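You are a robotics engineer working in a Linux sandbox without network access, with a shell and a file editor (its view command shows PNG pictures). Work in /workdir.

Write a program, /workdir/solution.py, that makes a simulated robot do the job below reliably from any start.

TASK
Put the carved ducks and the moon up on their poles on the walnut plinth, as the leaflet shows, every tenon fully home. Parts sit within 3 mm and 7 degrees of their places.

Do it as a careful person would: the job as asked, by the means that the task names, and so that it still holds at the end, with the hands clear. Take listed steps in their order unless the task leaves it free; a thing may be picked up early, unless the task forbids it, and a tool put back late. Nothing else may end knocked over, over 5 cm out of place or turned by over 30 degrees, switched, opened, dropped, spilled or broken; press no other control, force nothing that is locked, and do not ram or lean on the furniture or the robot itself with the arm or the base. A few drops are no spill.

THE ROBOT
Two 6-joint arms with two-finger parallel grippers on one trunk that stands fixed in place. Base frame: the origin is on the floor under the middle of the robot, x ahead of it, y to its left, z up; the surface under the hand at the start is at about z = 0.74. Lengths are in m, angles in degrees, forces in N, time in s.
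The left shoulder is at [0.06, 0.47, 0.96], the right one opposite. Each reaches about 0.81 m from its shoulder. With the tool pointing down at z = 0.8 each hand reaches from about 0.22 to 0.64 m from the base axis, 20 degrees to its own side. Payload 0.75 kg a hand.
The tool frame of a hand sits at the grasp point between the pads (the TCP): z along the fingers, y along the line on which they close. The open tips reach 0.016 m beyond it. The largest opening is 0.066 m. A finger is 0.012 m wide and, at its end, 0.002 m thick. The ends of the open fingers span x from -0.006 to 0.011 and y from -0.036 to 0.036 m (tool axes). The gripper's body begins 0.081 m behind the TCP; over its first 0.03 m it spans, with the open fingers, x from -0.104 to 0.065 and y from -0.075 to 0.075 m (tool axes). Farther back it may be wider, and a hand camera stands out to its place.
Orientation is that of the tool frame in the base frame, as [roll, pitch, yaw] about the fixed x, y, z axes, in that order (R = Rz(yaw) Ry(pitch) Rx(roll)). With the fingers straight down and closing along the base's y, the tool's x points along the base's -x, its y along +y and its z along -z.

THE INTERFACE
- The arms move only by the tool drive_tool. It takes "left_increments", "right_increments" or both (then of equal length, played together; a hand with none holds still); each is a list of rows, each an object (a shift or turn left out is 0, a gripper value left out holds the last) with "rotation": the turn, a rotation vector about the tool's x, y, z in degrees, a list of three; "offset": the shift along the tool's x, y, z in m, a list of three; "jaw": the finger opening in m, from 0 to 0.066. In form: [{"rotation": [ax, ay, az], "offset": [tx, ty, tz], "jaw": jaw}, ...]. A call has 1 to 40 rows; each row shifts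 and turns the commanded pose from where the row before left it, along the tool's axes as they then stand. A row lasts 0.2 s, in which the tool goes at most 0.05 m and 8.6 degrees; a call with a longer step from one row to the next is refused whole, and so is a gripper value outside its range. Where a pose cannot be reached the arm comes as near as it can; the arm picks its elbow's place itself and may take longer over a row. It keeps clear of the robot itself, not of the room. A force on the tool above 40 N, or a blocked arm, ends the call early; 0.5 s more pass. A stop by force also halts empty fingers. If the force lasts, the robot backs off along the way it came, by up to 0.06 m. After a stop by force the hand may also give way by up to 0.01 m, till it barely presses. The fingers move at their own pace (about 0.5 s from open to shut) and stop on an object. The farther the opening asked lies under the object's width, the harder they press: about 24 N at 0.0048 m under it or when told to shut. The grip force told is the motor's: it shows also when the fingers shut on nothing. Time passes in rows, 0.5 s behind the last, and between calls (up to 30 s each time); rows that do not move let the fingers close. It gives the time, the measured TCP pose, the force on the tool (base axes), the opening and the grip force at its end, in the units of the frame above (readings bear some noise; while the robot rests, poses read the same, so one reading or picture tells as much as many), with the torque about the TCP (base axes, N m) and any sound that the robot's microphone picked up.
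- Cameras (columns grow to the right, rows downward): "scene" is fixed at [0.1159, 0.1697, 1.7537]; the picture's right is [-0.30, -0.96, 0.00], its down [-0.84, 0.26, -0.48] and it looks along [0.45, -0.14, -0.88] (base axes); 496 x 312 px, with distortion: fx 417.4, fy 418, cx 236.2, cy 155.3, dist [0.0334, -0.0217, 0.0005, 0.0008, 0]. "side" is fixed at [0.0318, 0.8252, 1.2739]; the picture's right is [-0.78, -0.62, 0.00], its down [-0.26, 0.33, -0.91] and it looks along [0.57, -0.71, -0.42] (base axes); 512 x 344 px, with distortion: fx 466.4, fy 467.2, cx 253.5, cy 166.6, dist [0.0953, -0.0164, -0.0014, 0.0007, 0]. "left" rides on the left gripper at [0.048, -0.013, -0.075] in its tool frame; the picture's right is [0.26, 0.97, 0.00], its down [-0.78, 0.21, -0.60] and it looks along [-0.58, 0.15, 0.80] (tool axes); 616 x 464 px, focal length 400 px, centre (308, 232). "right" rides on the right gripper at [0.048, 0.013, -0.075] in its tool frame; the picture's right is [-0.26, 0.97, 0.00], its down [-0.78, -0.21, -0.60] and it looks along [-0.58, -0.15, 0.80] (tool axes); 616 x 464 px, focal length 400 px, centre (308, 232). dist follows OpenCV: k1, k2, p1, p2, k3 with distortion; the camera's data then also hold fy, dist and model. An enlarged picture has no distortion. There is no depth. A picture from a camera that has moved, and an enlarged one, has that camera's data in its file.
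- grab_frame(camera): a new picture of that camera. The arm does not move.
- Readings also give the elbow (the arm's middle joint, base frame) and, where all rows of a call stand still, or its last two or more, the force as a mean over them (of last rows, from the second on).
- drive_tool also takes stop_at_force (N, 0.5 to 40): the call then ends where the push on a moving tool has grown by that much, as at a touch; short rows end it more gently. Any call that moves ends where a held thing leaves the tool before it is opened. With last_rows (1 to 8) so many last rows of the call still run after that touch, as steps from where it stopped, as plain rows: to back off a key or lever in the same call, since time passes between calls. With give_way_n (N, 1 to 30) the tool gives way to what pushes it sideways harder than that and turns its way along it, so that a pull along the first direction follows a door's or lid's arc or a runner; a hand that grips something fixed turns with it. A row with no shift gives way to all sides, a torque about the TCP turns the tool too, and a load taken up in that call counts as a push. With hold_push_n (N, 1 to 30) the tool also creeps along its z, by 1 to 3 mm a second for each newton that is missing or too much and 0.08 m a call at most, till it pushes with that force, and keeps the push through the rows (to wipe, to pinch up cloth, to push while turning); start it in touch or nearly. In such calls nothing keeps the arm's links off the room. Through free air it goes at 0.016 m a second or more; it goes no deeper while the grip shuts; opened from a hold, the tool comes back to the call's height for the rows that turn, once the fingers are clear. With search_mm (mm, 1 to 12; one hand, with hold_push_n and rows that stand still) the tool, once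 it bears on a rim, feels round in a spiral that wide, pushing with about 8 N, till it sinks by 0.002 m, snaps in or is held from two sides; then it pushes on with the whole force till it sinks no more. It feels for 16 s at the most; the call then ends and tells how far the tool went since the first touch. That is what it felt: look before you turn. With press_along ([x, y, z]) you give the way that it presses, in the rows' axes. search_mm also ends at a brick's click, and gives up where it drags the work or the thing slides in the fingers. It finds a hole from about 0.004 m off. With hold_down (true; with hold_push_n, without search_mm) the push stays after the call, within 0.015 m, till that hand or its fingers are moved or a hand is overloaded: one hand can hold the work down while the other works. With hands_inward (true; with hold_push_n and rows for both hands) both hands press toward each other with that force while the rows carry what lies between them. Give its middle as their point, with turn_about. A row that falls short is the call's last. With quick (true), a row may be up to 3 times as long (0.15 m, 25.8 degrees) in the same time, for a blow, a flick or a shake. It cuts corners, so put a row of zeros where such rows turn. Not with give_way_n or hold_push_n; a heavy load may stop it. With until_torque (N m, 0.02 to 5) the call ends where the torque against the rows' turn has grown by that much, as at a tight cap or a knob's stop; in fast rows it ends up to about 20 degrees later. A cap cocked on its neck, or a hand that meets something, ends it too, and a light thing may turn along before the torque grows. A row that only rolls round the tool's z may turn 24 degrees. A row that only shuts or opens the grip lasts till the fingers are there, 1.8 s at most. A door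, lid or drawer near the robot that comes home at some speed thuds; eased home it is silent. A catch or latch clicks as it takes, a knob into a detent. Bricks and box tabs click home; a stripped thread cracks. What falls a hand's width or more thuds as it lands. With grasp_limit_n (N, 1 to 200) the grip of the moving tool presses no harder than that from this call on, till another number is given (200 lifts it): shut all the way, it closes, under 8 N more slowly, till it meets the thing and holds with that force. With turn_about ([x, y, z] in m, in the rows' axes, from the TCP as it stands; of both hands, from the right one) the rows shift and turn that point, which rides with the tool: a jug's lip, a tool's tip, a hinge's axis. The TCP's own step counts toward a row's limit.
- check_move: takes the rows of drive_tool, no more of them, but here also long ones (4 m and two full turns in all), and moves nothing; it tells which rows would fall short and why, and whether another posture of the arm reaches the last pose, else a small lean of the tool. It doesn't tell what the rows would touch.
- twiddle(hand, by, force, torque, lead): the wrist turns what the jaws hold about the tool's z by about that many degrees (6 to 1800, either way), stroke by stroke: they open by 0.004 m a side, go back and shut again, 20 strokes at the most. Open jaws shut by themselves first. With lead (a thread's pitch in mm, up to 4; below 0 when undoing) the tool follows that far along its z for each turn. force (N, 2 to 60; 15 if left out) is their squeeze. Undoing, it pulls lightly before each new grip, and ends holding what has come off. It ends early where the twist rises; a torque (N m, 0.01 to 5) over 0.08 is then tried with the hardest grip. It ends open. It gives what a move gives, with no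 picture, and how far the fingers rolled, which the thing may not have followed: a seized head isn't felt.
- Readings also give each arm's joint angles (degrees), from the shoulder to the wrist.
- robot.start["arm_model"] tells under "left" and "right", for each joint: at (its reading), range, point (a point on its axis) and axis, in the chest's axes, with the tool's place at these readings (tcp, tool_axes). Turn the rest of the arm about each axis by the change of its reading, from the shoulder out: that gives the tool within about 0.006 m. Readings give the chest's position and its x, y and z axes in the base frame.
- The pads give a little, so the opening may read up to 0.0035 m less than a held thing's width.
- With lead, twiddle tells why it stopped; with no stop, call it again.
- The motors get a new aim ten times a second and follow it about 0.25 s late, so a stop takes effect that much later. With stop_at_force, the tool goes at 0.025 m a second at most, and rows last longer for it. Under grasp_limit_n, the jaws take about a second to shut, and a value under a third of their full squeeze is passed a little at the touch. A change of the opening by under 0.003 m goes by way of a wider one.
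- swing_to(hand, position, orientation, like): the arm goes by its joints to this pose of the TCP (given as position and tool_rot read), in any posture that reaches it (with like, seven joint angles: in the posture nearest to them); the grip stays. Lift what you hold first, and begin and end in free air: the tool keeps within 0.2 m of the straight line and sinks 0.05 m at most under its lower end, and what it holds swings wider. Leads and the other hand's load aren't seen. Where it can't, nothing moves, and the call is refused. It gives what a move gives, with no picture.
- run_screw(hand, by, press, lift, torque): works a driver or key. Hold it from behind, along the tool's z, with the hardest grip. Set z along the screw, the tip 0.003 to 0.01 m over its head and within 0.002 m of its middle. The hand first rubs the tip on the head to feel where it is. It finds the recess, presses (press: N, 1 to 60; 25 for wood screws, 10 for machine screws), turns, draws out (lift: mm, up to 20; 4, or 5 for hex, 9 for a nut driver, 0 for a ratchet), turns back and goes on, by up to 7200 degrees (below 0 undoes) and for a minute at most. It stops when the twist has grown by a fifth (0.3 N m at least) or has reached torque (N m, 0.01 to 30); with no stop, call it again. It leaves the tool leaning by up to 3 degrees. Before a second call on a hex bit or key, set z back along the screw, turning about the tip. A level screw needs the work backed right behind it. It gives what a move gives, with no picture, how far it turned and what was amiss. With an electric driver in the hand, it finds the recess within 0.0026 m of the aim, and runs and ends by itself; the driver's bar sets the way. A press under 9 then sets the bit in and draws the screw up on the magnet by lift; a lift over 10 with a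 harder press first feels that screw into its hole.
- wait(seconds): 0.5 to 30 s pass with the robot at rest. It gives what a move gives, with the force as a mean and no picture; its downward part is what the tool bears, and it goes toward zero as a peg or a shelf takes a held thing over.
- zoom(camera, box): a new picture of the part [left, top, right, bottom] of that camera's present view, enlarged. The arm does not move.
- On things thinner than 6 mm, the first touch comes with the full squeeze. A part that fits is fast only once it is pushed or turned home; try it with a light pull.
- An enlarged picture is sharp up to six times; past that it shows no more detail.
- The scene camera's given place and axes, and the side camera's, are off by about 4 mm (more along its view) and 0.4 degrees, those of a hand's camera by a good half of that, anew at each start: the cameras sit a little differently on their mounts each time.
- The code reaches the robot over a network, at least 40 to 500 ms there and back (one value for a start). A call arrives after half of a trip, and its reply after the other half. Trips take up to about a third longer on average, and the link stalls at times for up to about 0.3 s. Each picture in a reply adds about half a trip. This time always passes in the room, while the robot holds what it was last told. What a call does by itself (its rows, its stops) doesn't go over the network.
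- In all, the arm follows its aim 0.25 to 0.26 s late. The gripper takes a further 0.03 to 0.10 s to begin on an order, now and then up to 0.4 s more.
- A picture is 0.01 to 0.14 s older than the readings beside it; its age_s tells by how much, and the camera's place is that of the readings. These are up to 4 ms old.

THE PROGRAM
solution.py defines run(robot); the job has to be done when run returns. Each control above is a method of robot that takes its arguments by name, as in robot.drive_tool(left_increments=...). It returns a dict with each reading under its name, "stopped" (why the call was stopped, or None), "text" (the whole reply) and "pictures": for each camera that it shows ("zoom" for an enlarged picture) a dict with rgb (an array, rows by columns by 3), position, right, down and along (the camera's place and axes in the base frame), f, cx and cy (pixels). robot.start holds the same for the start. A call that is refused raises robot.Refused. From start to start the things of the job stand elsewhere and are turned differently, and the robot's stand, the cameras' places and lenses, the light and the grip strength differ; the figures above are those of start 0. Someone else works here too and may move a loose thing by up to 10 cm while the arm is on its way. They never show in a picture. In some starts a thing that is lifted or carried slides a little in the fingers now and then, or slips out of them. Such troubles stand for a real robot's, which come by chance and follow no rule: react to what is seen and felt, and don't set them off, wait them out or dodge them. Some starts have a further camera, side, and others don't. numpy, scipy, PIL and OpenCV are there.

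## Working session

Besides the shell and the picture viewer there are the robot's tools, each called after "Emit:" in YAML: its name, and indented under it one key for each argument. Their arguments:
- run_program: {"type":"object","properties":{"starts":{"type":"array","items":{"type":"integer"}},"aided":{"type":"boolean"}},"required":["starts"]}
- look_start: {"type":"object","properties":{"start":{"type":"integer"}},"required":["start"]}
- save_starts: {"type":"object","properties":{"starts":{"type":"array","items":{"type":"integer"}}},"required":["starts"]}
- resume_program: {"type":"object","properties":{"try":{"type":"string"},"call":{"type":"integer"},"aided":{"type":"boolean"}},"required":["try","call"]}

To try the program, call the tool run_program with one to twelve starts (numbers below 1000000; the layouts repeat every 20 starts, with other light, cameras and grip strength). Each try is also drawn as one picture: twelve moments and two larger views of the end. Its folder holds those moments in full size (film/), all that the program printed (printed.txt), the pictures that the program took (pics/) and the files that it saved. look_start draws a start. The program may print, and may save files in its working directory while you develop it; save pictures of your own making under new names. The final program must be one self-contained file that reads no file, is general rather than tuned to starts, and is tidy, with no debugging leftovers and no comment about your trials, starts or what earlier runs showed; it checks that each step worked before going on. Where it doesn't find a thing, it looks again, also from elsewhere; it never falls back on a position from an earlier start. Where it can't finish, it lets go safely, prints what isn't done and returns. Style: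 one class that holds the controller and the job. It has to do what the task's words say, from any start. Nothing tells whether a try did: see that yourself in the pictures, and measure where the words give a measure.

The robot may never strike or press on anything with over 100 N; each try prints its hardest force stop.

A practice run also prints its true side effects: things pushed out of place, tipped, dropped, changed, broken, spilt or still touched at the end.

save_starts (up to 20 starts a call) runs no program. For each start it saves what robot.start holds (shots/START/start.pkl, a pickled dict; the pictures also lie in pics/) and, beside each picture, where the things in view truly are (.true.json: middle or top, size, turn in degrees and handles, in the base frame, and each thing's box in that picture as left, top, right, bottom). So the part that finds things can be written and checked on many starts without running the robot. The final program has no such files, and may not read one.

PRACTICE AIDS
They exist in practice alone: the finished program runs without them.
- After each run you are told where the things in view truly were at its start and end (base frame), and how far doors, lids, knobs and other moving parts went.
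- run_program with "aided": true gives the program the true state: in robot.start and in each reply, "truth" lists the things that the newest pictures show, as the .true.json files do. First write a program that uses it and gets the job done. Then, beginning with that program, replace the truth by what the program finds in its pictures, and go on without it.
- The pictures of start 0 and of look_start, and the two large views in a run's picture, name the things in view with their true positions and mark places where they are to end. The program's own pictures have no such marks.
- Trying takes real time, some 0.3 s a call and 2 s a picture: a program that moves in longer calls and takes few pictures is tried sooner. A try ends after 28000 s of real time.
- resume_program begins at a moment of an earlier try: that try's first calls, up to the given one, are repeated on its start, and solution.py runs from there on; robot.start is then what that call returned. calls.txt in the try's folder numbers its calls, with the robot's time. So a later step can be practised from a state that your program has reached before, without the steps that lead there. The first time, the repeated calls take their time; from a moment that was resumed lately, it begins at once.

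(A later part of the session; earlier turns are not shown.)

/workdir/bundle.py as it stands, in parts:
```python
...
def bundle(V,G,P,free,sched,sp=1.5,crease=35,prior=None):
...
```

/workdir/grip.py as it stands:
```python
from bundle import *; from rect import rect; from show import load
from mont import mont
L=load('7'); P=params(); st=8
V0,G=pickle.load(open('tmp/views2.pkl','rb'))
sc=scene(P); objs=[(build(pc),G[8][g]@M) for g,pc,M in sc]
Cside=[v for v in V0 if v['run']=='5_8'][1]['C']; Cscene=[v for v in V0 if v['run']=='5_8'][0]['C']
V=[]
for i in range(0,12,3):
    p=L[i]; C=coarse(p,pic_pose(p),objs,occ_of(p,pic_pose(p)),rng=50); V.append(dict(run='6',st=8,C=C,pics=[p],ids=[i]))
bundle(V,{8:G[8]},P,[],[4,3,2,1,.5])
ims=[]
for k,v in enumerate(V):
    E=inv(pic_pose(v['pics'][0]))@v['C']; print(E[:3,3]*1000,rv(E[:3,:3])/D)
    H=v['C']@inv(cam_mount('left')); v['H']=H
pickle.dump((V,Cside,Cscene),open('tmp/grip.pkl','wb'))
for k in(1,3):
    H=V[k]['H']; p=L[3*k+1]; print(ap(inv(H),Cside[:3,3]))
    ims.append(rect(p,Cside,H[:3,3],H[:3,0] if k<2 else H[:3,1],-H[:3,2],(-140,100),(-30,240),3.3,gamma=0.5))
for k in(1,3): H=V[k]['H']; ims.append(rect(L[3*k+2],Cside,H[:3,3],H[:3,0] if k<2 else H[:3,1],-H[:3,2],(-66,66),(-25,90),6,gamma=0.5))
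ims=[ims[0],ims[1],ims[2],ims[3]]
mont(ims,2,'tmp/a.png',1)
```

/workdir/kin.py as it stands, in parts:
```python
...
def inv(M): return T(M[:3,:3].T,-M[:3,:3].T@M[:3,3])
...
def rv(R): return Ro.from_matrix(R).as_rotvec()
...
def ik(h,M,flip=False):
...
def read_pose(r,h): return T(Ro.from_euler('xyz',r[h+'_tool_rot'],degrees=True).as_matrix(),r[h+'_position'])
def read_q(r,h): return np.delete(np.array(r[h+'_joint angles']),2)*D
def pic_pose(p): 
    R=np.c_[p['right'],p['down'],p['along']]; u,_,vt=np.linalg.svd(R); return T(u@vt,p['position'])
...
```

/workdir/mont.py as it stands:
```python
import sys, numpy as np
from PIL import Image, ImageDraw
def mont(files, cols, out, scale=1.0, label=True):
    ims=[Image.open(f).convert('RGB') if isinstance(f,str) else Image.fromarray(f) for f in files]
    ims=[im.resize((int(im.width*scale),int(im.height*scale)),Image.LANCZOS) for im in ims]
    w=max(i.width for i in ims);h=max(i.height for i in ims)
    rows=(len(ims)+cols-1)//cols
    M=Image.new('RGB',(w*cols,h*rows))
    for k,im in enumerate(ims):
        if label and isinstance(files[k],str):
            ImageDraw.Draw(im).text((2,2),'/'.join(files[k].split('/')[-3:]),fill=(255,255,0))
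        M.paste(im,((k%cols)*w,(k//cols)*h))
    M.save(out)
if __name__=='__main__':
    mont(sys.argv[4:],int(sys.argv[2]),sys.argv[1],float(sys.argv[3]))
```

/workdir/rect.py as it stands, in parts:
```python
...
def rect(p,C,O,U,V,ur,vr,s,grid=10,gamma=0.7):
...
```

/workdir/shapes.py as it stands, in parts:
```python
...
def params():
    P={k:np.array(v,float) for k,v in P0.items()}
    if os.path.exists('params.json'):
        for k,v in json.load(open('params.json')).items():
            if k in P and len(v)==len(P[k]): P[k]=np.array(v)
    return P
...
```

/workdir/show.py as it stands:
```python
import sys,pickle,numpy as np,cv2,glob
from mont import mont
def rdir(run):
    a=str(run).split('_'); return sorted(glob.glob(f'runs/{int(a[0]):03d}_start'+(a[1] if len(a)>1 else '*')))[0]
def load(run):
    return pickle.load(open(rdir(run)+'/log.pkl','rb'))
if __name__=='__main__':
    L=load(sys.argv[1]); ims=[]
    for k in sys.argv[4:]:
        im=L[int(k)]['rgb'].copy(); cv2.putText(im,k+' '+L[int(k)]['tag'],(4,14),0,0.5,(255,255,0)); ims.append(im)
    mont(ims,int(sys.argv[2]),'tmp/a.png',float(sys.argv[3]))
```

View /workdir/tmp/a.png

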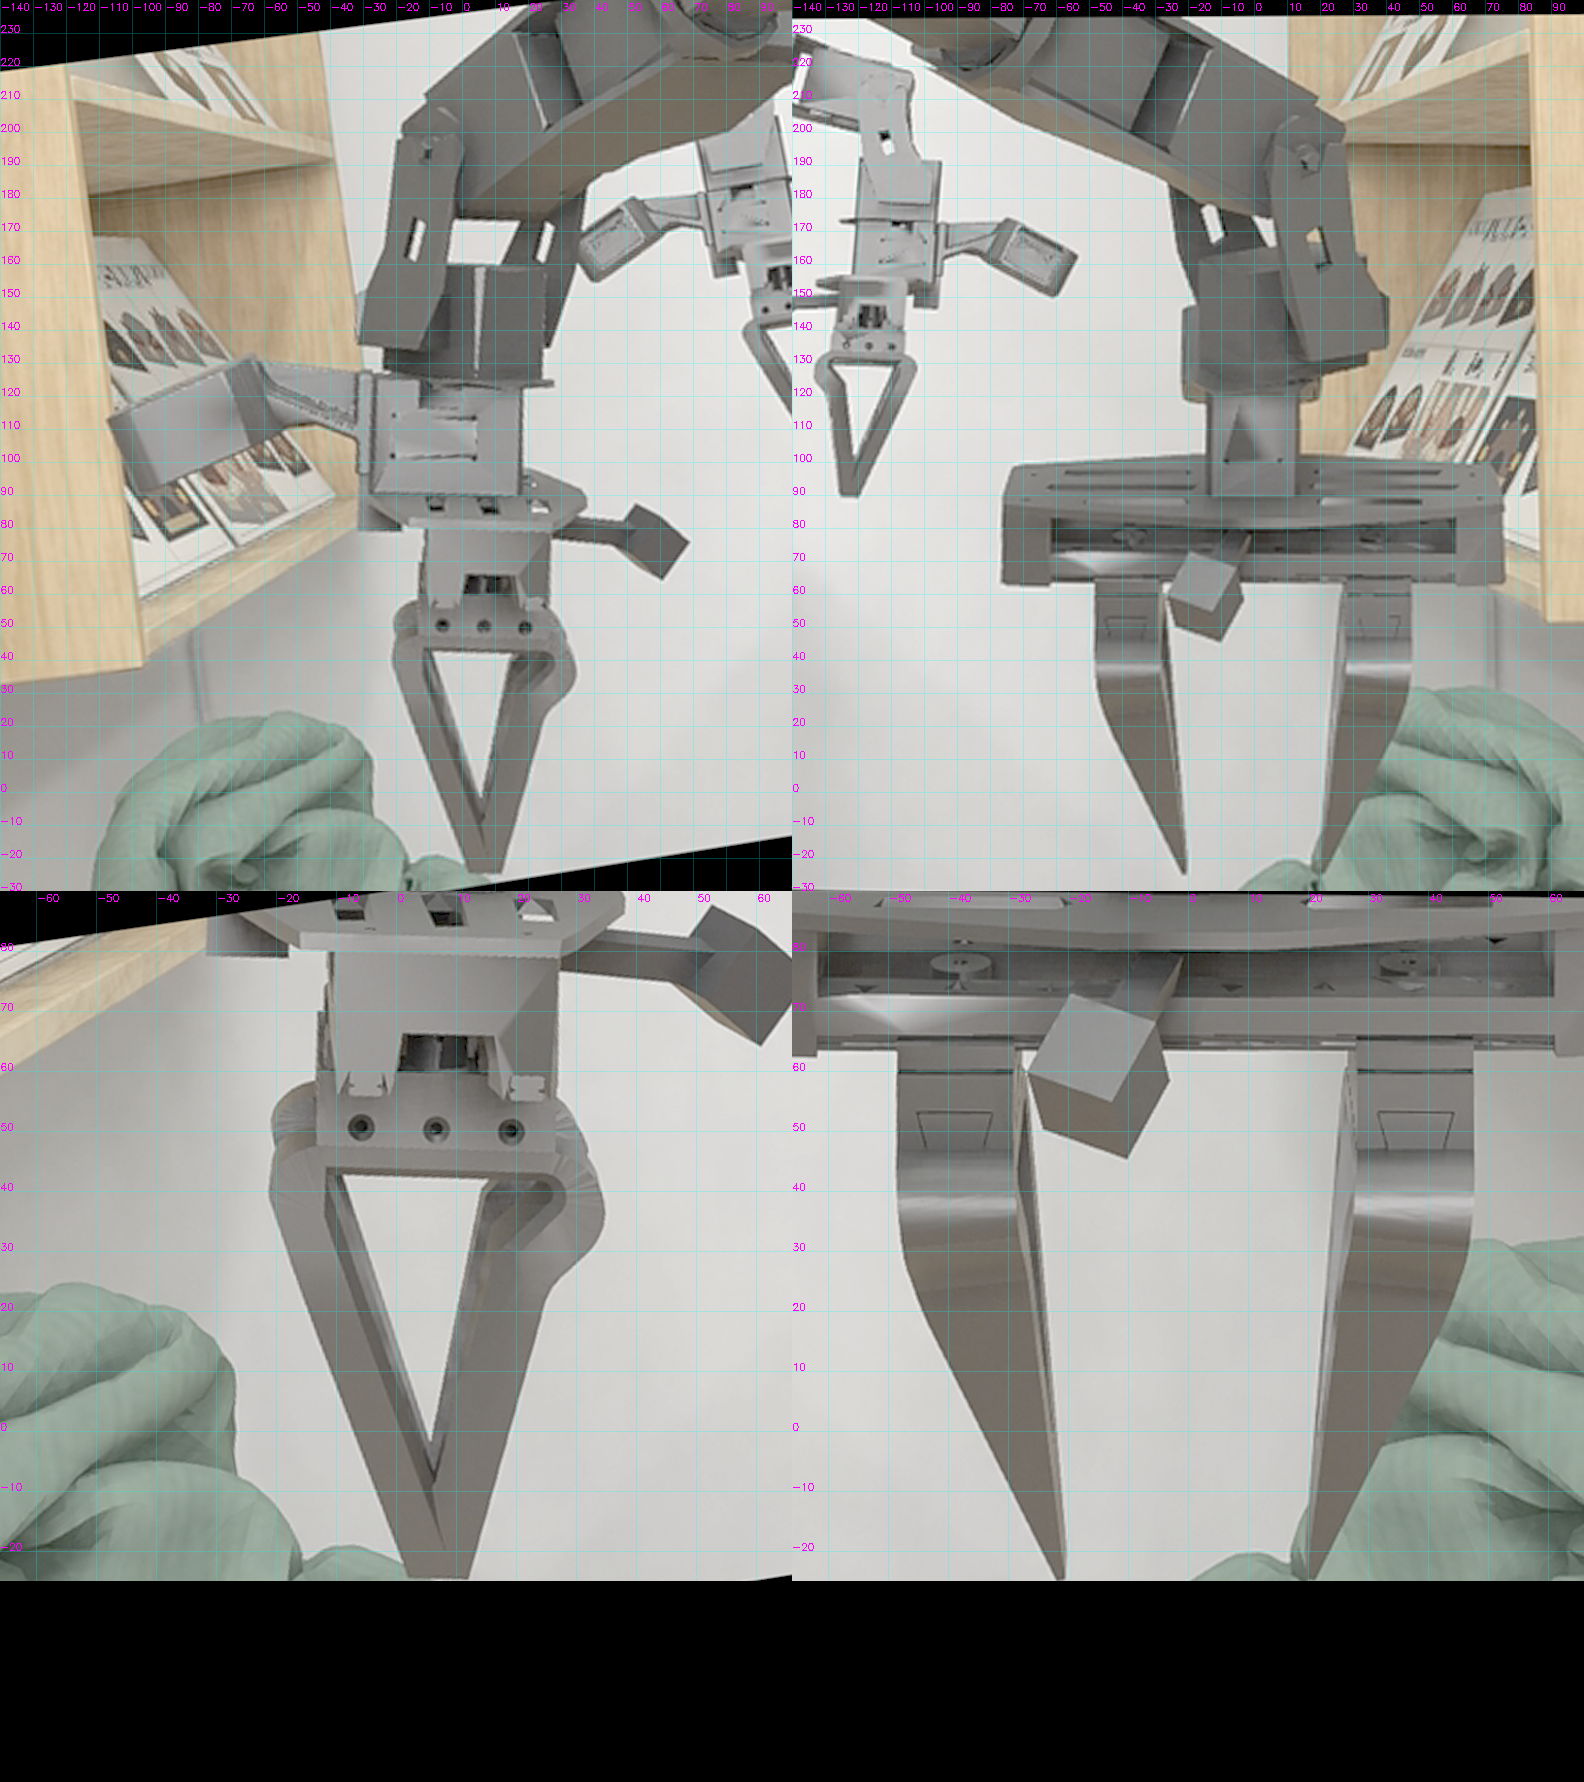

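```bash
cd /workdir
cat > jerr.py <<'EOF'
from bundle import *
from scipy.optimize import least_squares
def dq(h,p,C):
    M=read_pose(p['read'],h); q=read_q(p['read'],h); H=C@inv(inv(M)@pic_pose(p)); q0=ik(h,M,q[4]<0)
    q1=ik(h,H,q[4]<0); E=inv(M)@H
    print(h,(q/D).round(0),'dq',((q1-q0+np.pi)%(2*np.pi)-np.pi)/D,'tool',E[:3,3]*1000,rv(E[:3,:3])/D)
V,G=pickle.load(open('tmp/views2.pkl','rb'))
for v in V[:9]: p=v['pics'][0]; dq(p['tag'].split()[-1],p,v['C'])
print()
for v in pickle.load(open('tmp/grip.pkl','rb'))[0]: dq('left',v['pics'][0],v['C'])
EOF
python3 jerr.py;  sed -e "s/load('7')/load('6')/; s/range(0,12,3)/range(0,18,3)/" grip.py > grip6.py; python3 grip6.py >/dev/null; python3 jerr.py | tail -6
```

```text
left [ 46.  14.  99. -12.  50.  32.] dq [-1.73 -1.16  0.6   4.49 -0.22 -1.71] tool [ 0.56  3.48 -4.81] [ 2.7   1.03 -2.89]
left [ 10.  29.  56.   2. 106.  10.] dq [-2.09 -0.52 -0.03  4.33  0.1  -1.94] tool [ 1.17  2.28 -5.17] [4.56 0.13 1.14]
left [ 19. -14. 133. -17.  34.  30.] dq [-2.36 -0.83 -0.08  5.49  0.31 -3.19] tool [-0.03  4.43 -2.98] [ 1.67  0.85 -3.52]
left [ 10.   5. 141. -69. -11.  56.] dq [-2.39 -0.53  0.21  3.38 -0.67 -1.16] tool [-1.88 14.78 -4.22] [-1.4  -1.25 -3.94]
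left [  34.   13.   85.   -3.   48. -175.] dq [-2.29 -0.41 -0.06  5.95  0.52 -2.95] tool [ 0.55 -6.03 -3.5 ] [-3.1  -0.26 -2.93]
right [ 48.  23.  92. -14.  56.  55.] dq [ 1.24 -0.75  1.17 -0.67 -2.56  1.5 ] tool [ 4.    9.45 -2.97] [-1.82 -1.61 -0.16]
right [ 65.  26. 123. -85.  44. 137.] dq [ 1.89 -0.23  0.37  0.76 -1.64  0.71] tool [12.42 10.23 -8.77] [-2.06  1.63 -0.06]
right [ 29.  21.  88.   6.  63. -33.] dq [ 0.92 -1.4   1.99 -0.71 -2.98  0.96] tool [-3.3   4.05 -1.6 ] [ 1.67 -1.68 -0.23]
right [ 31.  12. 100.   4.  34. 173.] dq [ 0.73 -1.17  1.52 -0.99 -2.74  1.14] tool [ 3.47 -4.18 -4.21] [-0.37  2.33 -0.27]

left [40. 17. 93. -8. 63. 51.] dq [-0.55 -1.8   0.17  3.03 -0.02 -1.83] tool [  1.95  -2.97 -12.7 ] [ 2.84  0.96 -0.25]
left [40. 17. 93. -8. 64. 51.] dq [-1.43 -1.28 -0.33  3.87  0.17 -3.26] tool [ -1.64  -1.06 -10.31] [ 3.06  1.64 -0.02]
left [ 34.  17.  93.   8.  63. -52.] dq [-0.3  -1.24 -0.39  1.84  0.16 -0.27] tool [ -6.27  -0.39 -11.7 ] [-0.11 -2.28 -0.61]
left [ 34.  17.  92.   8.  64. -52.] dq [-0.39 -1.65  0.94  2.01 -1.33 -0.87] tool [-4.32 -1.11 -8.84] [-0.56 -2.71 -0.31]
left [ 43.  13. 101. -17.  52.  52.] dq [-0.64 -2.29  1.3   3.15 -1.37 -2.3 ] tool [  1.33  -1.14 -10.47] [ 3.04  0.3  -0.46]
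left [ 37.  10. 106.   1.  45.  -2.] dq [ 0.17 -1.96  0.96  1.33 -1.    0.17] tool [ -2.8   -4.51 -10.57] [ 0.94 -2.03 -0.95]
left [ 37.  10. 105.   0.  45.  -2.] dq [ 0.48 -1.32 -0.59  0.93  0.66  0.95] tool [ -6.17  -5.96 -11.79] [ 0.82 -1.27 -1.15]
left [ 41.  22.  85. -10.  74.  96.] dq [ 0.02 -1.46  0.43  2.15 -0.7  -0.68] tool [ 5.82 -0.19 -9.36] [ 1.5   2.18 -0.08]
left [ 41.  22.  86. -10.  73.  96.] dq [-0.21 -1.95  1.71  2.14 -2.02 -0.8 ] tool [ 4.61  1.4  -6.49] [ 2.    2.25 -0.11]
left [ 43.  12. 102. -17.  52.  52.] dq [-0.49 -1.92  0.86  2.93 -1.   -1.94] tool [ 0.94 -2.18 -9.75] [ 2.73  0.34 -0.58]
```

```bash
cd /workdir; ls; cat kin.py; cat dev.py
```

```text
__pycache__
b2.py
bundle.py
dev.py
eng.py
grip.py
grip6.py
jerr.py
kin.py
mont.py
params.json
pics
plan1.py
rect.py
runs
shapes.py
shots
show.py
solution.py
start0
tmp
views.py
import numpy as np
from scipy.spatial.transform import Rotation as Ro
D=np.pi/180
SIGN={'left':-1,'right':1}
SH={'left':np.array([0.06,0.47,0.96]),'right':np.array([0.06,-0.47,0.96])}
L1=np.hypot(.3,.06); A1=np.arctan2(.06,.3); L2=.3; L3=.2
LIM=np.array([[-175,175],[-104,70],[2,178],[-175,175],[-105,126],[-175,175]])*D
def Rx(a): c,s=np.cos(a),np.sin(a); return np.array([[1,0,0],[0,c,-s],[0,s,c]])
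def Ry(a): c,s=np.cos(a),np.sin(a); return np.array([[c,0,s],[0,1,0],[-s,0,c]])
def Rz(a): c,s=np.cos(a),np.sin(a); return np.array([[c,-s,0],[s,c,0],[0,0,1]])
def T(R=None,p=None):
    M=np.eye(4)
    if R is not None: M[:3,:3]=R
    if p is not None: M[:3,3]=p
    return M
def inv(M): return T(M[:3,:3].T,-M[:3,:3].T@M[:3,3])
def ap(M,P): return np.asarray(P)@M[:3,:3].T+M[:3,3]
def rv(R): return Ro.from_matrix(R).as_rotvec()
def ex(v): return Ro.from_rotvec(v).as_matrix()
def rpy(R): return Ro.from_matrix(R).as_euler('xyz',degrees=True)
def fk(h,q):
    s=SIGN[h]; R1=Rz(s*q[0])
    el=SH[h]+R1@Ry(q[1]+A1)[:,2]*L1
    R3=R1@Ry(q[1]+q[2]); w=el+R3[:,2]*L2
    R=R3@Rz(s*q[3])@Ry(q[4])@Rz(s*q[5])
    return T(R,w+R[:,2]*L3)
def ik(h,M,flip=False):
    s=SIGN[h]; R=M[:3,:3]; w=M[:3,3]-R[:,2]*L3-SH[h]
    d=np.linalg.norm(w)
    if d>L1+L2-1e-4: return None
    az=np.arctan2(w[1],w[0]); r=np.hypot(w[0],w[1])
    b=np.arccos((d*d-L1*L1-L2*L2)/(2*L1*L2))
    up=np.arctan2(r,w[2])-np.arctan2(L2*np.sin(b),L1+L2*np.cos(b))
    q2=up-A1; q3=up+b-q2
    W=(Rz(az)@Ry(q2+q3)).T@R
    q5=np.arccos(np.clip(W[2,2],-1,1)); q4=np.arctan2(W[1,2],W[0,2]); q6=np.arctan2(W[2,1],-W[2,0])
    if flip: q5=-q5; q4=(q4+2*np.pi)%(2*np.pi)-np.pi; q6=(q6+2*np.pi)%(2*np.pi)-np.pi
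    return np.array([s*az,q2,q3,s*q4,q5,s*q6])
def toolR(az,tilt,roll=0,side=0):
    "fingers lean by tilt from straight down toward azimuth az; roll 0 has the camera on the underside"
    return Rz(az*D)@Ry(np.pi-tilt*D)@Rx(side*D)@Rz(roll*D)
def cam_mount(h):
    s=SIGN[h]
    al=np.array([-0.58,-0.155*s,0.80]); al/=np.linalg.norm(al)
    rt=np.array([-0.2588*s,0.9659,0]); rt-=al*(rt@al); rt/=np.linalg.norm(rt)
    return T(np.c_[rt,np.cross(al,rt),al],[0.048,0.013*s,-0.075])
def read_pose(r,h): return T(Ro.from_euler('xyz',r[h+'_tool_rot'],degrees=True).as_matrix(),r[h+'_position'])
def read_q(r,h): return np.delete(np.array(r[h+'_joint angles']),2)*D
def pic_pose(p): 
    R=np.c_[p['right'],p['down'],p['along']]; u,_,vt=np.linalg.svd(R); return T(u@vt,p['position'])
if __name__=='__main__':
    import pickle
    np.set_printoptions(precision=4,suppress=True)
    for h in ('left','right'):
        ms=[]
        for i in range(20):
            s=pickle.load(open(f'shots/{i}/start.pkl','rb'))
            M=read_pose(s,h); q=read_q(s,h)
            E=inv(M)@fk(h,q)
            if i<3: print(h,E[:3,3]*1000,rv(E[:3,:3])/D,(ik(h,M)-q)/D)
            C=inv(M)@pic_pose(s['pictures'][h]); ms.append(np.r_[C[:3,3],C[:3,:3].T.ravel()])
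        print(np.mean(ms,0),np.std(ms,0)); print(cam_mount(h))
import numpy as np, pickle, cv2
from kin import *
np.set_printoptions(precision=4,suppress=True,linewidth=200)
class Dev:
    def __init__(s,robot):
        s.robot=robot; s.r=robot.start; s.log=[]
    def pose(s,h): return read_pose(s.r,h)
    def rows(s,A,B,step=0.03,turn=7):
        n=int(max(1,np.ceil(np.linalg.norm(B[:3,3]-A[:3,3])/step),np.ceil(np.linalg.norm(rv(A[:3,:3].T@B[:3,:3]))/D/turn)))
        w=rv(A[:3,:3].T@B[:3,:3]); out=[]; P=A
        for i in range(1,n+1):
            Q=T(A[:3,:3]@ex(w*i/n),A[:3,3]+(B[:3,3]-A[:3,3])*i/n); E=inv(P)@Q; P=Q
            out.append({'offset':E[:3,3].tolist(),'rotation':(rv(E[:3,:3])/D).tolist()})
        return out
    def drive(s,h,rows,**kw):
        s.r=s.robot.drive_tool(**{h+'_increments':rows},**kw)
        if s.r['stopped']: print('STOP',s.r['stopped'])
        return s.r
    def go(s,h,M,it=1,step=0.03,**kw):
        for i in range(it): s.drive(h,s.rows(s.pose(h),M,step),**kw)
    def swing(s,h,M,**kw):
        s.r=s.robot.swing_to(hand=h,position=M[:3,3].tolist(),orientation=rpy(M[:3,:3]).tolist(),**kw)
    def jaw(s,h,w,**kw): s.drive(h,[{'jaw':w}],**kw)
    def keep(s,tag,p,r):
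        p=dict(p); p['tag']=tag; p['read']={k:v for k,v in s.r.items() if k not in('pictures','text')}; p['truth']=r.get('truth')
        s.log.append(p); print('pic',len(s.log)-1,tag); return p
    def grab(s,cam,tag=''):
        r=s.robot.grab_frame(camera=cam); return s.keep(tag+' '+cam,r['pictures'][cam],r)
    def zoom(s,cam,pt,z,tag='',base=None):
        p=base or s.robot.start['pictures'][cam]
        if cam in SIGN and base is None: C=s.pose(cam)@cam_mount(cam)
        else: C=pic_pose(p)
        c=ap(inv(C),pt); u=p['f']*c[0]/c[2]+p['cx']; v=p['f']*c[1]/c[2]+p['cy']; H,W=p['rgb'].shape[:2]
        w,h=W/z/2,H/z/2; u=np.clip(u,w,W-w); v=np.clip(v,h,H-h)
        r=s.robot.zoom(camera=cam,box=[int(u-w),int(v-h),int(u+w),int(v+h)]); return s.keep(tag+' z'+cam,r['pictures']['zoom'],r)
    def save(s,name='log.pkl'): pickle.dump(s.log,open(name,'wb'))
def look(h,target,dist,R,px=(0,-0.2)):
    "tool pose with rotation R whose camera sees target at dist in direction px"
    C=cam_mount(h); d=np.array([px[0],px[1],1.]); d/=np.linalg.norm(d)
    return T(R,np.array(target)-R@ap(C,d*dist))
```

```bash
cd /workdir; cat eng.py; cat shapes.py; cat params.json
```

```text
"modelling engine (development only)"
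from kin import *
import cv2
from scipy.spatial import ConvexHull
from rect import proj
def hull(P):
    P=np.asarray(P,float); h=ConvexHull(P); eq=h.equations; E=[]
    for i,nb in enumerate(h.neighbors):
        for k,j in enumerate(nb):
            if j>i and eq[i,:3]@eq[j,:3]<0.99999:
                a,b=np.delete(h.simplices[i],k); E.append((a,b,i,j))
    E=np.array(E); _,u=np.unique(np.round(eq*[1,1,1,100],4),axis=0,return_index=True)
    return E[:,:2],eq[E[:,2],:3],eq[E[:,3],:3],eq[u]
def build(pieces):
    "pieces: list of (kind, points); kind 's' solid, 'l' closed line on a surface facing +z, 'd' facing -z"
    V=[];E=[];N1=[];N2=[];PL=[];own=[];o=0;flat=[]
    for kind,P in pieces:
        P=np.asarray(P,float)
        if kind=='s':
            e,n1,n2,pl=hull(P); PL.append(pl); own+=[len(PL)-1]*len(e); flat+=[False]*len(e)
        else:
            n=len(P); e=np.c_[np.arange(n),(np.arange(n)+1)%n]; n1=n2=np.tile([0,0,1. if kind=='l' else -1.],(n,1)); own+=[-1]*n; flat+=[True]*n
        V.append(P);E.append(e+o);N1.append(n1);N2.append(n2);o+=len(P)
    return dict(V=np.vstack(V),E=np.vstack(E),N1=np.vstack(N1),N2=np.vstack(N2),PL=PL,own=np.array(own),flat=np.array(flat))
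def blocked(PL,c,P,grow=0,skip=0.0008):
    d=c-P; L=np.linalg.norm(d,axis=1); d=d/L[:,None]; out=np.zeros(len(P),bool)
    for pl in PL:
        a=d@pl[:,:3].T; b=-(P@pl[:,:3].T+pl[:,3]-grow)
        a=np.where(np.abs(a)<1e-9,1e-9,a); t=b/a
        lo=np.where(a<0,t,-9).max(1); hi=np.where(a>0,t,9).min(1)
        out|=np.minimum(hi,L)-np.maximum(lo,0)>skip
    return out
def samples(m,M,p,C,step=10,crease=35):
    "M object pose, C camera pose. returns ia, ib, t, silhouette flag"
    c=ap(inv(M),C[:3,3]); V=m['V']; A=V[m['E'][:,0]]; B=V[m['E'][:,1]]; d=c-(A+B)/2; d/=np.linalg.norm(d,axis=1)[:,None]
    f1=(m['N1']*d).sum(1); f2=(m['N2']*d).sum(1); ang=(m['N1']*m['N2']).sum(1)
    sil=f1*f2<0; use=sil|((np.minimum(f1,f2)>0.1)&((ang<np.cos(crease*D))|m['flat']))
    X=inv(C)@M; a=ap(X,A); b=ap(X,B); z=np.maximum(np.minimum(a[:,2],b[:,2]),0.05)
    px=np.linalg.norm(np.cross(B-A,d),axis=1)*p['f']/z
    use&=(px>2.5)&(np.maximum(a[:,2],b[:,2])>0.02)
    idx=np.nonzero(use)[0]; n=np.clip(np.round(px[idx]/step),1,200).astype(int)
    e=np.repeat(idx,n); k=np.repeat(n,n); t=(np.arange(len(e))-np.repeat(np.cumsum(n)-n,n)+0.5)/k
    P=A[e]+(B-A)[e]*t[:,None]; q=ap(X,P); uv=proj(p,np.eye(4),q); H,W=p['rgb'].shape[:2]
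    ok=(q[:,2]>0.02)&(uv[:,0]>3)&(uv[:,0]<W-4)&(uv[:,1]>3)&(uv[:,1]<H-4)
    e,k,t,P,uv=e[ok],k[ok],t[ok],P[ok],uv[ok]
    tg=proj(p,np.eye(4),ap(X,P+(B-A)[e]*(0.02/k)[:,None]))-uv; ln=np.linalg.norm(tg,axis=1)+1e-9; tg/=ln[:,None]
    nn=np.c_[tg[:,1],-tg[:,0]]; o=(m['N1']+m['N2'])[e]
    s=np.sign(((proj(p,np.eye(4),ap(X,P+o*1e-4))-uv)*nn).sum(1)); nn*=np.where(s==0,1,s)[:,None]
    on=o/np.linalg.norm(o,axis=1)[:,None]
    return dict(a=m['E'][e,0],b=m['E'][e,1],t=t,sil=sil[e],flat=m['flat'][e],uv=uv,n=nn,len=ln*50,W=ap(M,P+on*0.00015+np.where(m['flat'][e,None],on*0.002,0)),ok=inner(m,P,e))
def inner(m,P,e):
    "False where one of the edge's faces lies inside another piece"
    ok=np.ones(len(P),bool)
    if len(m['PL'])>1:
      for a,b in((m['N1'][e],m['N2'][e]),(m['N2'][e],m['N1'][e])):
        w=a*(a*b).sum(1)[:,None]-b; w/=np.linalg.norm(w,axis=1)[:,None]+1e-9; Q=P+w*0.0006+a*0.0001
        for k,pl in enumerate(m['PL']): ok&=~(((Q@pl[:,:3].T+pl[:,3]).max(1)<0)&(m['own'][e]!=k)&~m['flat'][e])
    return ok
def feat(rgb):
    g=np.log(cv2.GaussianBlur(rgb.astype(np.float32),(0,0),0.7)+12)
    return g@np.array([[1/3,1.5,.75],[1/3,-1.5,.75],[1/3,0,-1.5]],np.float32)
def profiles(F,S,R):
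    d=np.arange(-R-1,R+1.01,0.5); tg=np.c_[-S['n'][:,1],S['n'][:,0]]; acc=0
    for t in(-.36,-.18,0,.18,.36):
        m=(S['uv']+tg*(S['len']*t)[:,None])[:,None,:]+S['n'][:,None,:]*d[None,:,None]
        acc=acc+cv2.remap(F,m[...,0].astype(np.float32),m[...,1].astype(np.float32),cv2.INTER_LINEAR,borderMode=cv2.BORDER_REPLICATE)/5
    g=np.linalg.norm(acc[:,4:]-acc[:,:-4],axis=2); return d[2:-2],g
def peaks(d,g,K=4):
    pk=np.zeros_like(g); pk[:,1:-1]=np.where((g[:,1:-1]>=g[:,:-2])&(g[:,1:-1]>g[:,2:]),g[:,1:-1],0)
    i=np.clip(np.argsort(-pk,1)[:,:K],1,g.shape[1]-2); r=np.arange(len(g))[:,None]
    a,b,c=g[r,i-1],g[r,i],g[r,i+1]; off=np.clip(0.5*(a-c)/np.minimum(a-2*b+c,-1e-9),-.5,.5)
    return d[i]+off*0.5,pk[r,i]
def sub(S,k): return {a:b[k] for a,b in S.items()}
def visible(objs,p,C,occ=(),step=10,crease=35):
    out=[]
    for m,M in objs:
        S=samples(m,M,p,C,step,crease); ok=S['ok'].copy()
        for m2,M2,g in [(a,b,0) for a,b in objs]+list(occ):
            if ok.any(): ok[ok]=~blocked(m2['PL'],ap(inv(M2),C[:3,3]),ap(inv(M2),S['W'][ok]),g)
        out.append(sub(S,ok))
    return out
def draw(p,Ss,scale=1,gamma=0.75):
    im=cv2.resize((255*(p['rgb']/255.)**gamma).astype(np.uint8),None,fx=scale,fy=scale,interpolation=cv2.INTER_CUBIC)
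    for S in Ss:
        for uv,n,l,s in zip(S['uv'],S['n'],S['len'],S['sil']):
            t=np.array([-n[1],n[0]])*l*0.25; c=(uv+0.5)*scale-0.5
            cv2.line(im,tuple(((c-t*scale)*8).astype(int)),tuple(((c+t*scale)*8).astype(int)),(0,255,0) if s else (255,0,255),1,cv2.LINE_AA,3)
    return im
def tw(x): return T(ex(x[3:6]),x[:3])
def coarse(p,C,objs,occ=(),rng=60,rots=(-4,-2,0,2,4)):
    "turn the camera so that the model's edges meet the picture's"
    F=feat(p['rgb']); gx=cv2.Sobel(F,-1,1,0)/4; gy=cv2.Sobel(F,-1,0,1)/4
    Ss=visible(objs,p,C,occ); uv=np.vstack([S['uv'] for S in Ss]); n=np.vstack([S['n'] for S in Ss])
    mag=np.sqrt((gx*gx+gy*gy).sum(2))+1e-6; maps=[]
    for k in range(8):
        a=k*np.pi/8; r=np.linalg.norm(gx*np.cos(a)+gy*np.sin(a),axis=2); r=np.minimum(r/0.25,1)*(r/mag)**8
        r=cv2.GaussianBlur(cv2.dilate(r.astype(np.float32),np.ones((3,3))),(0,0),2); maps.append(np.pad(r,rng+40))
    best=(-1,); c=uv.mean(0)
    for rot in rots:
      for sc in(0.96,1,1.04):
        Q=(uv-c)@Rz(rot*D)[:2,:2].T*sc+c; o=np.round((np.arctan2(n[:,1],n[:,0])+rot*D)/(np.pi/8)).astype(int)%8; acc=np.zeros((2*rng+1,2*rng+1))
        for (u,v),k in zip(np.round(Q).astype(int)+40,o):
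            w=maps[k][max(v,0):v+2*rng+1,max(u,0):u+2*rng+1]
            if w.shape==acc.shape: acc+=w
        j=np.unravel_index(acc.argmax(),acc.shape)
        if acc[j]>best[0]: best=(acc[j],Q+[j[1]-rng,j[0]-rng])
    W=np.vstack([S['W'] for S in Ss])
    from scipy.optimize import least_squares
    x=least_squares(lambda x:np.r_[(proj(p,C@tw(x),W)-best[1]).ravel()/3,x[:3]/0.005,x[3:]/0.05],np.zeros(6),x_scale=0.01).x
    return C@tw(x)
from eng import *
import json,os
P0=dict(
 outline=[-134,64,130,64,148,55,153,7,139,-33,100,-57,0,-65,-95,-59,-138,-36,-153,2,-150,54], pl=[37,1.5,1.5], hole=[10.4],
 holes=[-115,35,0,35,115,35,-72,-29,72,-29],
 rack=[95,80,8,92,77,9,85,16,25,50], pole=[8,2.5,5,14,1.5,2], moon=[26,9,23.4,2,1.7],
 board=[100,127.5,8,97.5,124.5,9,49,16,115,23], bodyx=[-45.3], headx=[49],
 rings=[45.5,12,25,5, 38,5,30,11, 30,1,30,14, 18.5,0,30,15.5, 3,0,29.5,15.3, -10.5,0.5,28.5,13.5, -24,9,28,9.5, -36,21,32,5, -45.5,33,37,1.5],
 sect=[0.36,0.79,0.82,0.35, 0.4,0.79,0.82,0.35], neckhole=[28.3,4.2,30],
 neck=[0,0,7,6.7, -2.5,14,6.3,6.3, -3.3,24,6.2,6, -3.3,34,6.2,6],
 skull=[-12.3,38.5,3,3.5, -7.5,39,6.8,8.5, 2,40,7.5,9.5, 10,40.3,5.7,6.7, 13.3,40.5,4.3,4.5], beak=[12,40.5,4.4,4, 23,42.7,3.6,2.3, 33.3,45,2,1], se=[0.8,0.8], floor=[1,1,1], foot=[9])
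def params():
    P={k:np.array(v,float) for k,v in P0.items()}
    if os.path.exists('params.json'):
        for k,v in json.load(open('params.json')).items():
            if k in P and len(v)==len(P[k]): P[k]=np.array(v)
    return P
def prism(xy,*zs): return np.array([[x,y,z] for z in zs for x,y in xy])
def sq(a,b,cx=0,cy=0): return np.array([[-a,-b],[a,-b],[a,b],[-a,b]])+[cx,cy]
def mm(L): return [(k,np.asarray(p,float)/1000) for k,p in L]
def plinth(P):
    o=P['outline'].reshape(-1,2); h=P['hole'][0]/2
    e=np.roll(o,-1,0)-o; e/=np.linalg.norm(e,axis=1)[:,None]; n=np.c_[e[:,1],-e[:,0]]; m=n+np.roll(n,1,0); m/=(m*n).sum(1)[:,None]
    H,b,hb=P['pl']
    return mm([('s',np.r_[prism(o,P['floor'][0],H-hb),prism(o+m*b,H)])]+[('l',prism(sq(h,h,*c),P['pl'][0])) for c in P['holes'].reshape(-1,2)])
def rack(P):
    a,b,h,ma,mb,mh,ra,rb,rh,ry=P['rack']
    return mm([('s',prism(sq(a,b),P['floor'][1],h)),('l',prism(sq(ma,mb),mh))]+[('s',prism(sq(ra,rb,0,y),mh,rh)) for y in(-ry,ry)])
def board(P):
    a,b,h,ma,mb,mh,rx,ra,rb,rh=P['board']
    return mm([('s',prism(sq(a,b),P['floor'][2],h)),('l',prism(sq(ma,mb),mh)),('s',prism(sq(ra,rb,rx,0),mh,rh))])
def pole(P,L):
    w,c,t,tl,ti,th=P['pole']; o=[[sx*a,sy*b] for sx in(-1,1) for sy in(-1,1) for a,b in((w,w-c),(w-c,w))]
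    return mm([('s',prism(o,0,L)),('s',np.r_[prism(sq(t,t),L,L+tl-th),prism(sq(t-ti,t-ti),L+tl)])])
def moon(P):
    r,w,zc,b,bw=P['moon']; a0=np.arccos(zc/r); a=np.linspace(a0,2*np.pi-a0,27); out=[]
    for rr,y in((r-b,-w),(r,-w+bw),(r,w-bw),(r-b,w)): out+=[[rr*np.sin(t),y,max(zc-rr*np.cos(t),0) if 0<i<26 else 0] for i,t in enumerate(a)]
    return mm([('s',out)])
def body(P):
    S=np.array([[sy*y,sz*z] for sy in(-1,1) for sz,(a,b,c,e) in((1,P['sect'][:4]),(-1,P['sect'][4:])) for y,z in((a,1),(b,c),(1,e))])
    R=[np.c_[np.full(len(S),x),S[:,0]*w,(z0+z1)/2+S[:,1]*(z1-z0)/2] for x,z0,z1,w in P['rings'].reshape(-1,4)]
    x,h,z=P['neckhole']
    return mm([('s',np.vstack(R[:-2])),('s',np.vstack(R[-3:-1])),('s',np.vstack(R[-2:])),('l',prism(sq(h,h,x,0),z+0.1))])
def ring(n,e):
    a=(np.arange(n))*2*np.pi/n; c,s=[np.sign(v)*np.abs(v)**e for v in(np.cos(a).round(9),np.sin(a).round(9))]; return c/c.max(),s/s.max()
def head(P):
    c,s=ring(8,P['se'][0])
    N=[np.c_[x+c*ra,s*rb,np.full(8,z)] for x,z,ra,rb in P['neck'].reshape(-1,4)]
    c,s=ring(8,P['se'][1])
    f=lambda k:np.vstack([np.c_[np.full(8,x),s*w,z+c*h] for x,z,w,h in P[k].reshape(-1,4)])
    return mm([('s',np.vstack(N[i:i+2])) for i in range(len(N)-1)]+[('s',f('skull')),('s',f('beak'))])
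def scene(P):
    "list of (group, pieces, local pose)"
    rh=P['rack'][8]/1000; ry=P['rack'][9]/1000
    L=[('plinth',plinth(P),T()),('rack',rack(P),T()),('board',board(P),T()),('rack',moon(P),T(None,[.065,ry,rh]))]
    L+=[('rack',pole(P,l),T(None,[x,y*ry,rh])) for l,x,y in((45,.065,-1),(70,-.065,-1),(95,0,-1),(120,-.065,1),(145,0,1))]
    b=body(P); h=head(P)
    for y in(-.096,-.032,.032,.096):
        L+=[('board',b,T(None,[P['bodyx'][0]/1000,y,.009])),('board',h,T(None,[P['headx'][0]/1000,y,P['board'][9]/1000]))]
    return L
def finger(w,side):
    return [('s',np.array([[x,side*(w/2+y),z] for x,y,z in[(-.006,0,.016),(.007,0,.016),(-.006,.003,.016),(.007,.003,.016),(-.03,0,-.06),(.022,0,-.06),(-.03,.045,-.06),(.022,.045,-.06)]]))]
def groups(truth):
    t={x['name']:x for x in truth}; f=lambda c,y:T(Rz(y*D),[c[0],c[1],0.74])
    a,b=[np.array(t[k]['centre']) for k in('middle pole','longest pole')]
    return {'plinth':f(t['walnut plinth']['centre'],t['walnut plinth']['yaw']),'rack':f((a+b)/2,t['middle pole']['yaw']),'board':f([0.555,-0.155],-90)}
{"outline": [-133.746, 64.207, 129.383, 64.215, 147.415, 55.104, 152.185, 8.767, 139.135, -32.625, 99.868, -56.004, 0.646, -63.76, -93.634, -58.102, -137.981, -35.823, -152.002, 1.698, -149.107, 53.718], "pl": [37.0, 1.386, 0.803], "hole": [10.305], "holes": [-114.836, 34.958, 0.287, 35.017, 115.252, 35.0, -71.682, -29.009, 72.276, -28.925], "rack": [95.0, 80.0, 7.409, 91.916, 77.077, 9.905, 84.784, 15.926, 25.0, 50.0], "pole": [7.924, 2.499, 5.005, 14.0, 1.5, 2.0], "moon": [25.715, 8.766, 23.282, 2.277, 1.441], "board": [100.0, 127.5, 7.427, 96.992, 124.628, 9.144, 50.015, 15.777, 114.714, 23.0], "bodyx": [-44.772], "headx": [50.179], "rings": [45.69, 12.713, 23.003, 4.953, 38.715, 7.24, 28.29, 11.193, 30.803, 2.963, 29.531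, 14.106, 18.713, 0.0, 29.429, 15.606, 1.354, 0.0, 28.338, 15.549, -11.274, 0.63, 27.05, 13.952, -23.786, 8.434, 26.378, 10.93, -35.984, 21.35, 31.468, 6.021, -45.259, 33.628, 37.007, 2.007], "sect": [0.368, 0.8, 0.896, 0.388, 0.402, 0.784, 0.989, 0.52], "neckhole": [28.706, 4.171, 28.101], "neck": [0.0, 0.0, 6.893, 6.922, -2.88, 14.512, 6.724, 6.885, -3.161, 23.878, 6.772, 6.425, -3.209, 34.0, 6.579, 7.159], "skull": [-12.259, 38.809, 3.021, 3.623, -6.876, 38.747, 7.426, 8.834, 2.995, 39.762, 7.628, 9.842, 11.929, 40.18, 4.653, 6.368, 11.893, 39.846, 5.401, 4.403], "beak": [11.985, 39.49, 5.397, 3.061, 23.066, 41.607, 3.675, 1.96, 32.876, 44.671, 2.393, 1.399], "se": [0.938, 0.765], "floor": [-0.109, 0.842, 0.469], "foot": [9.0]}
```

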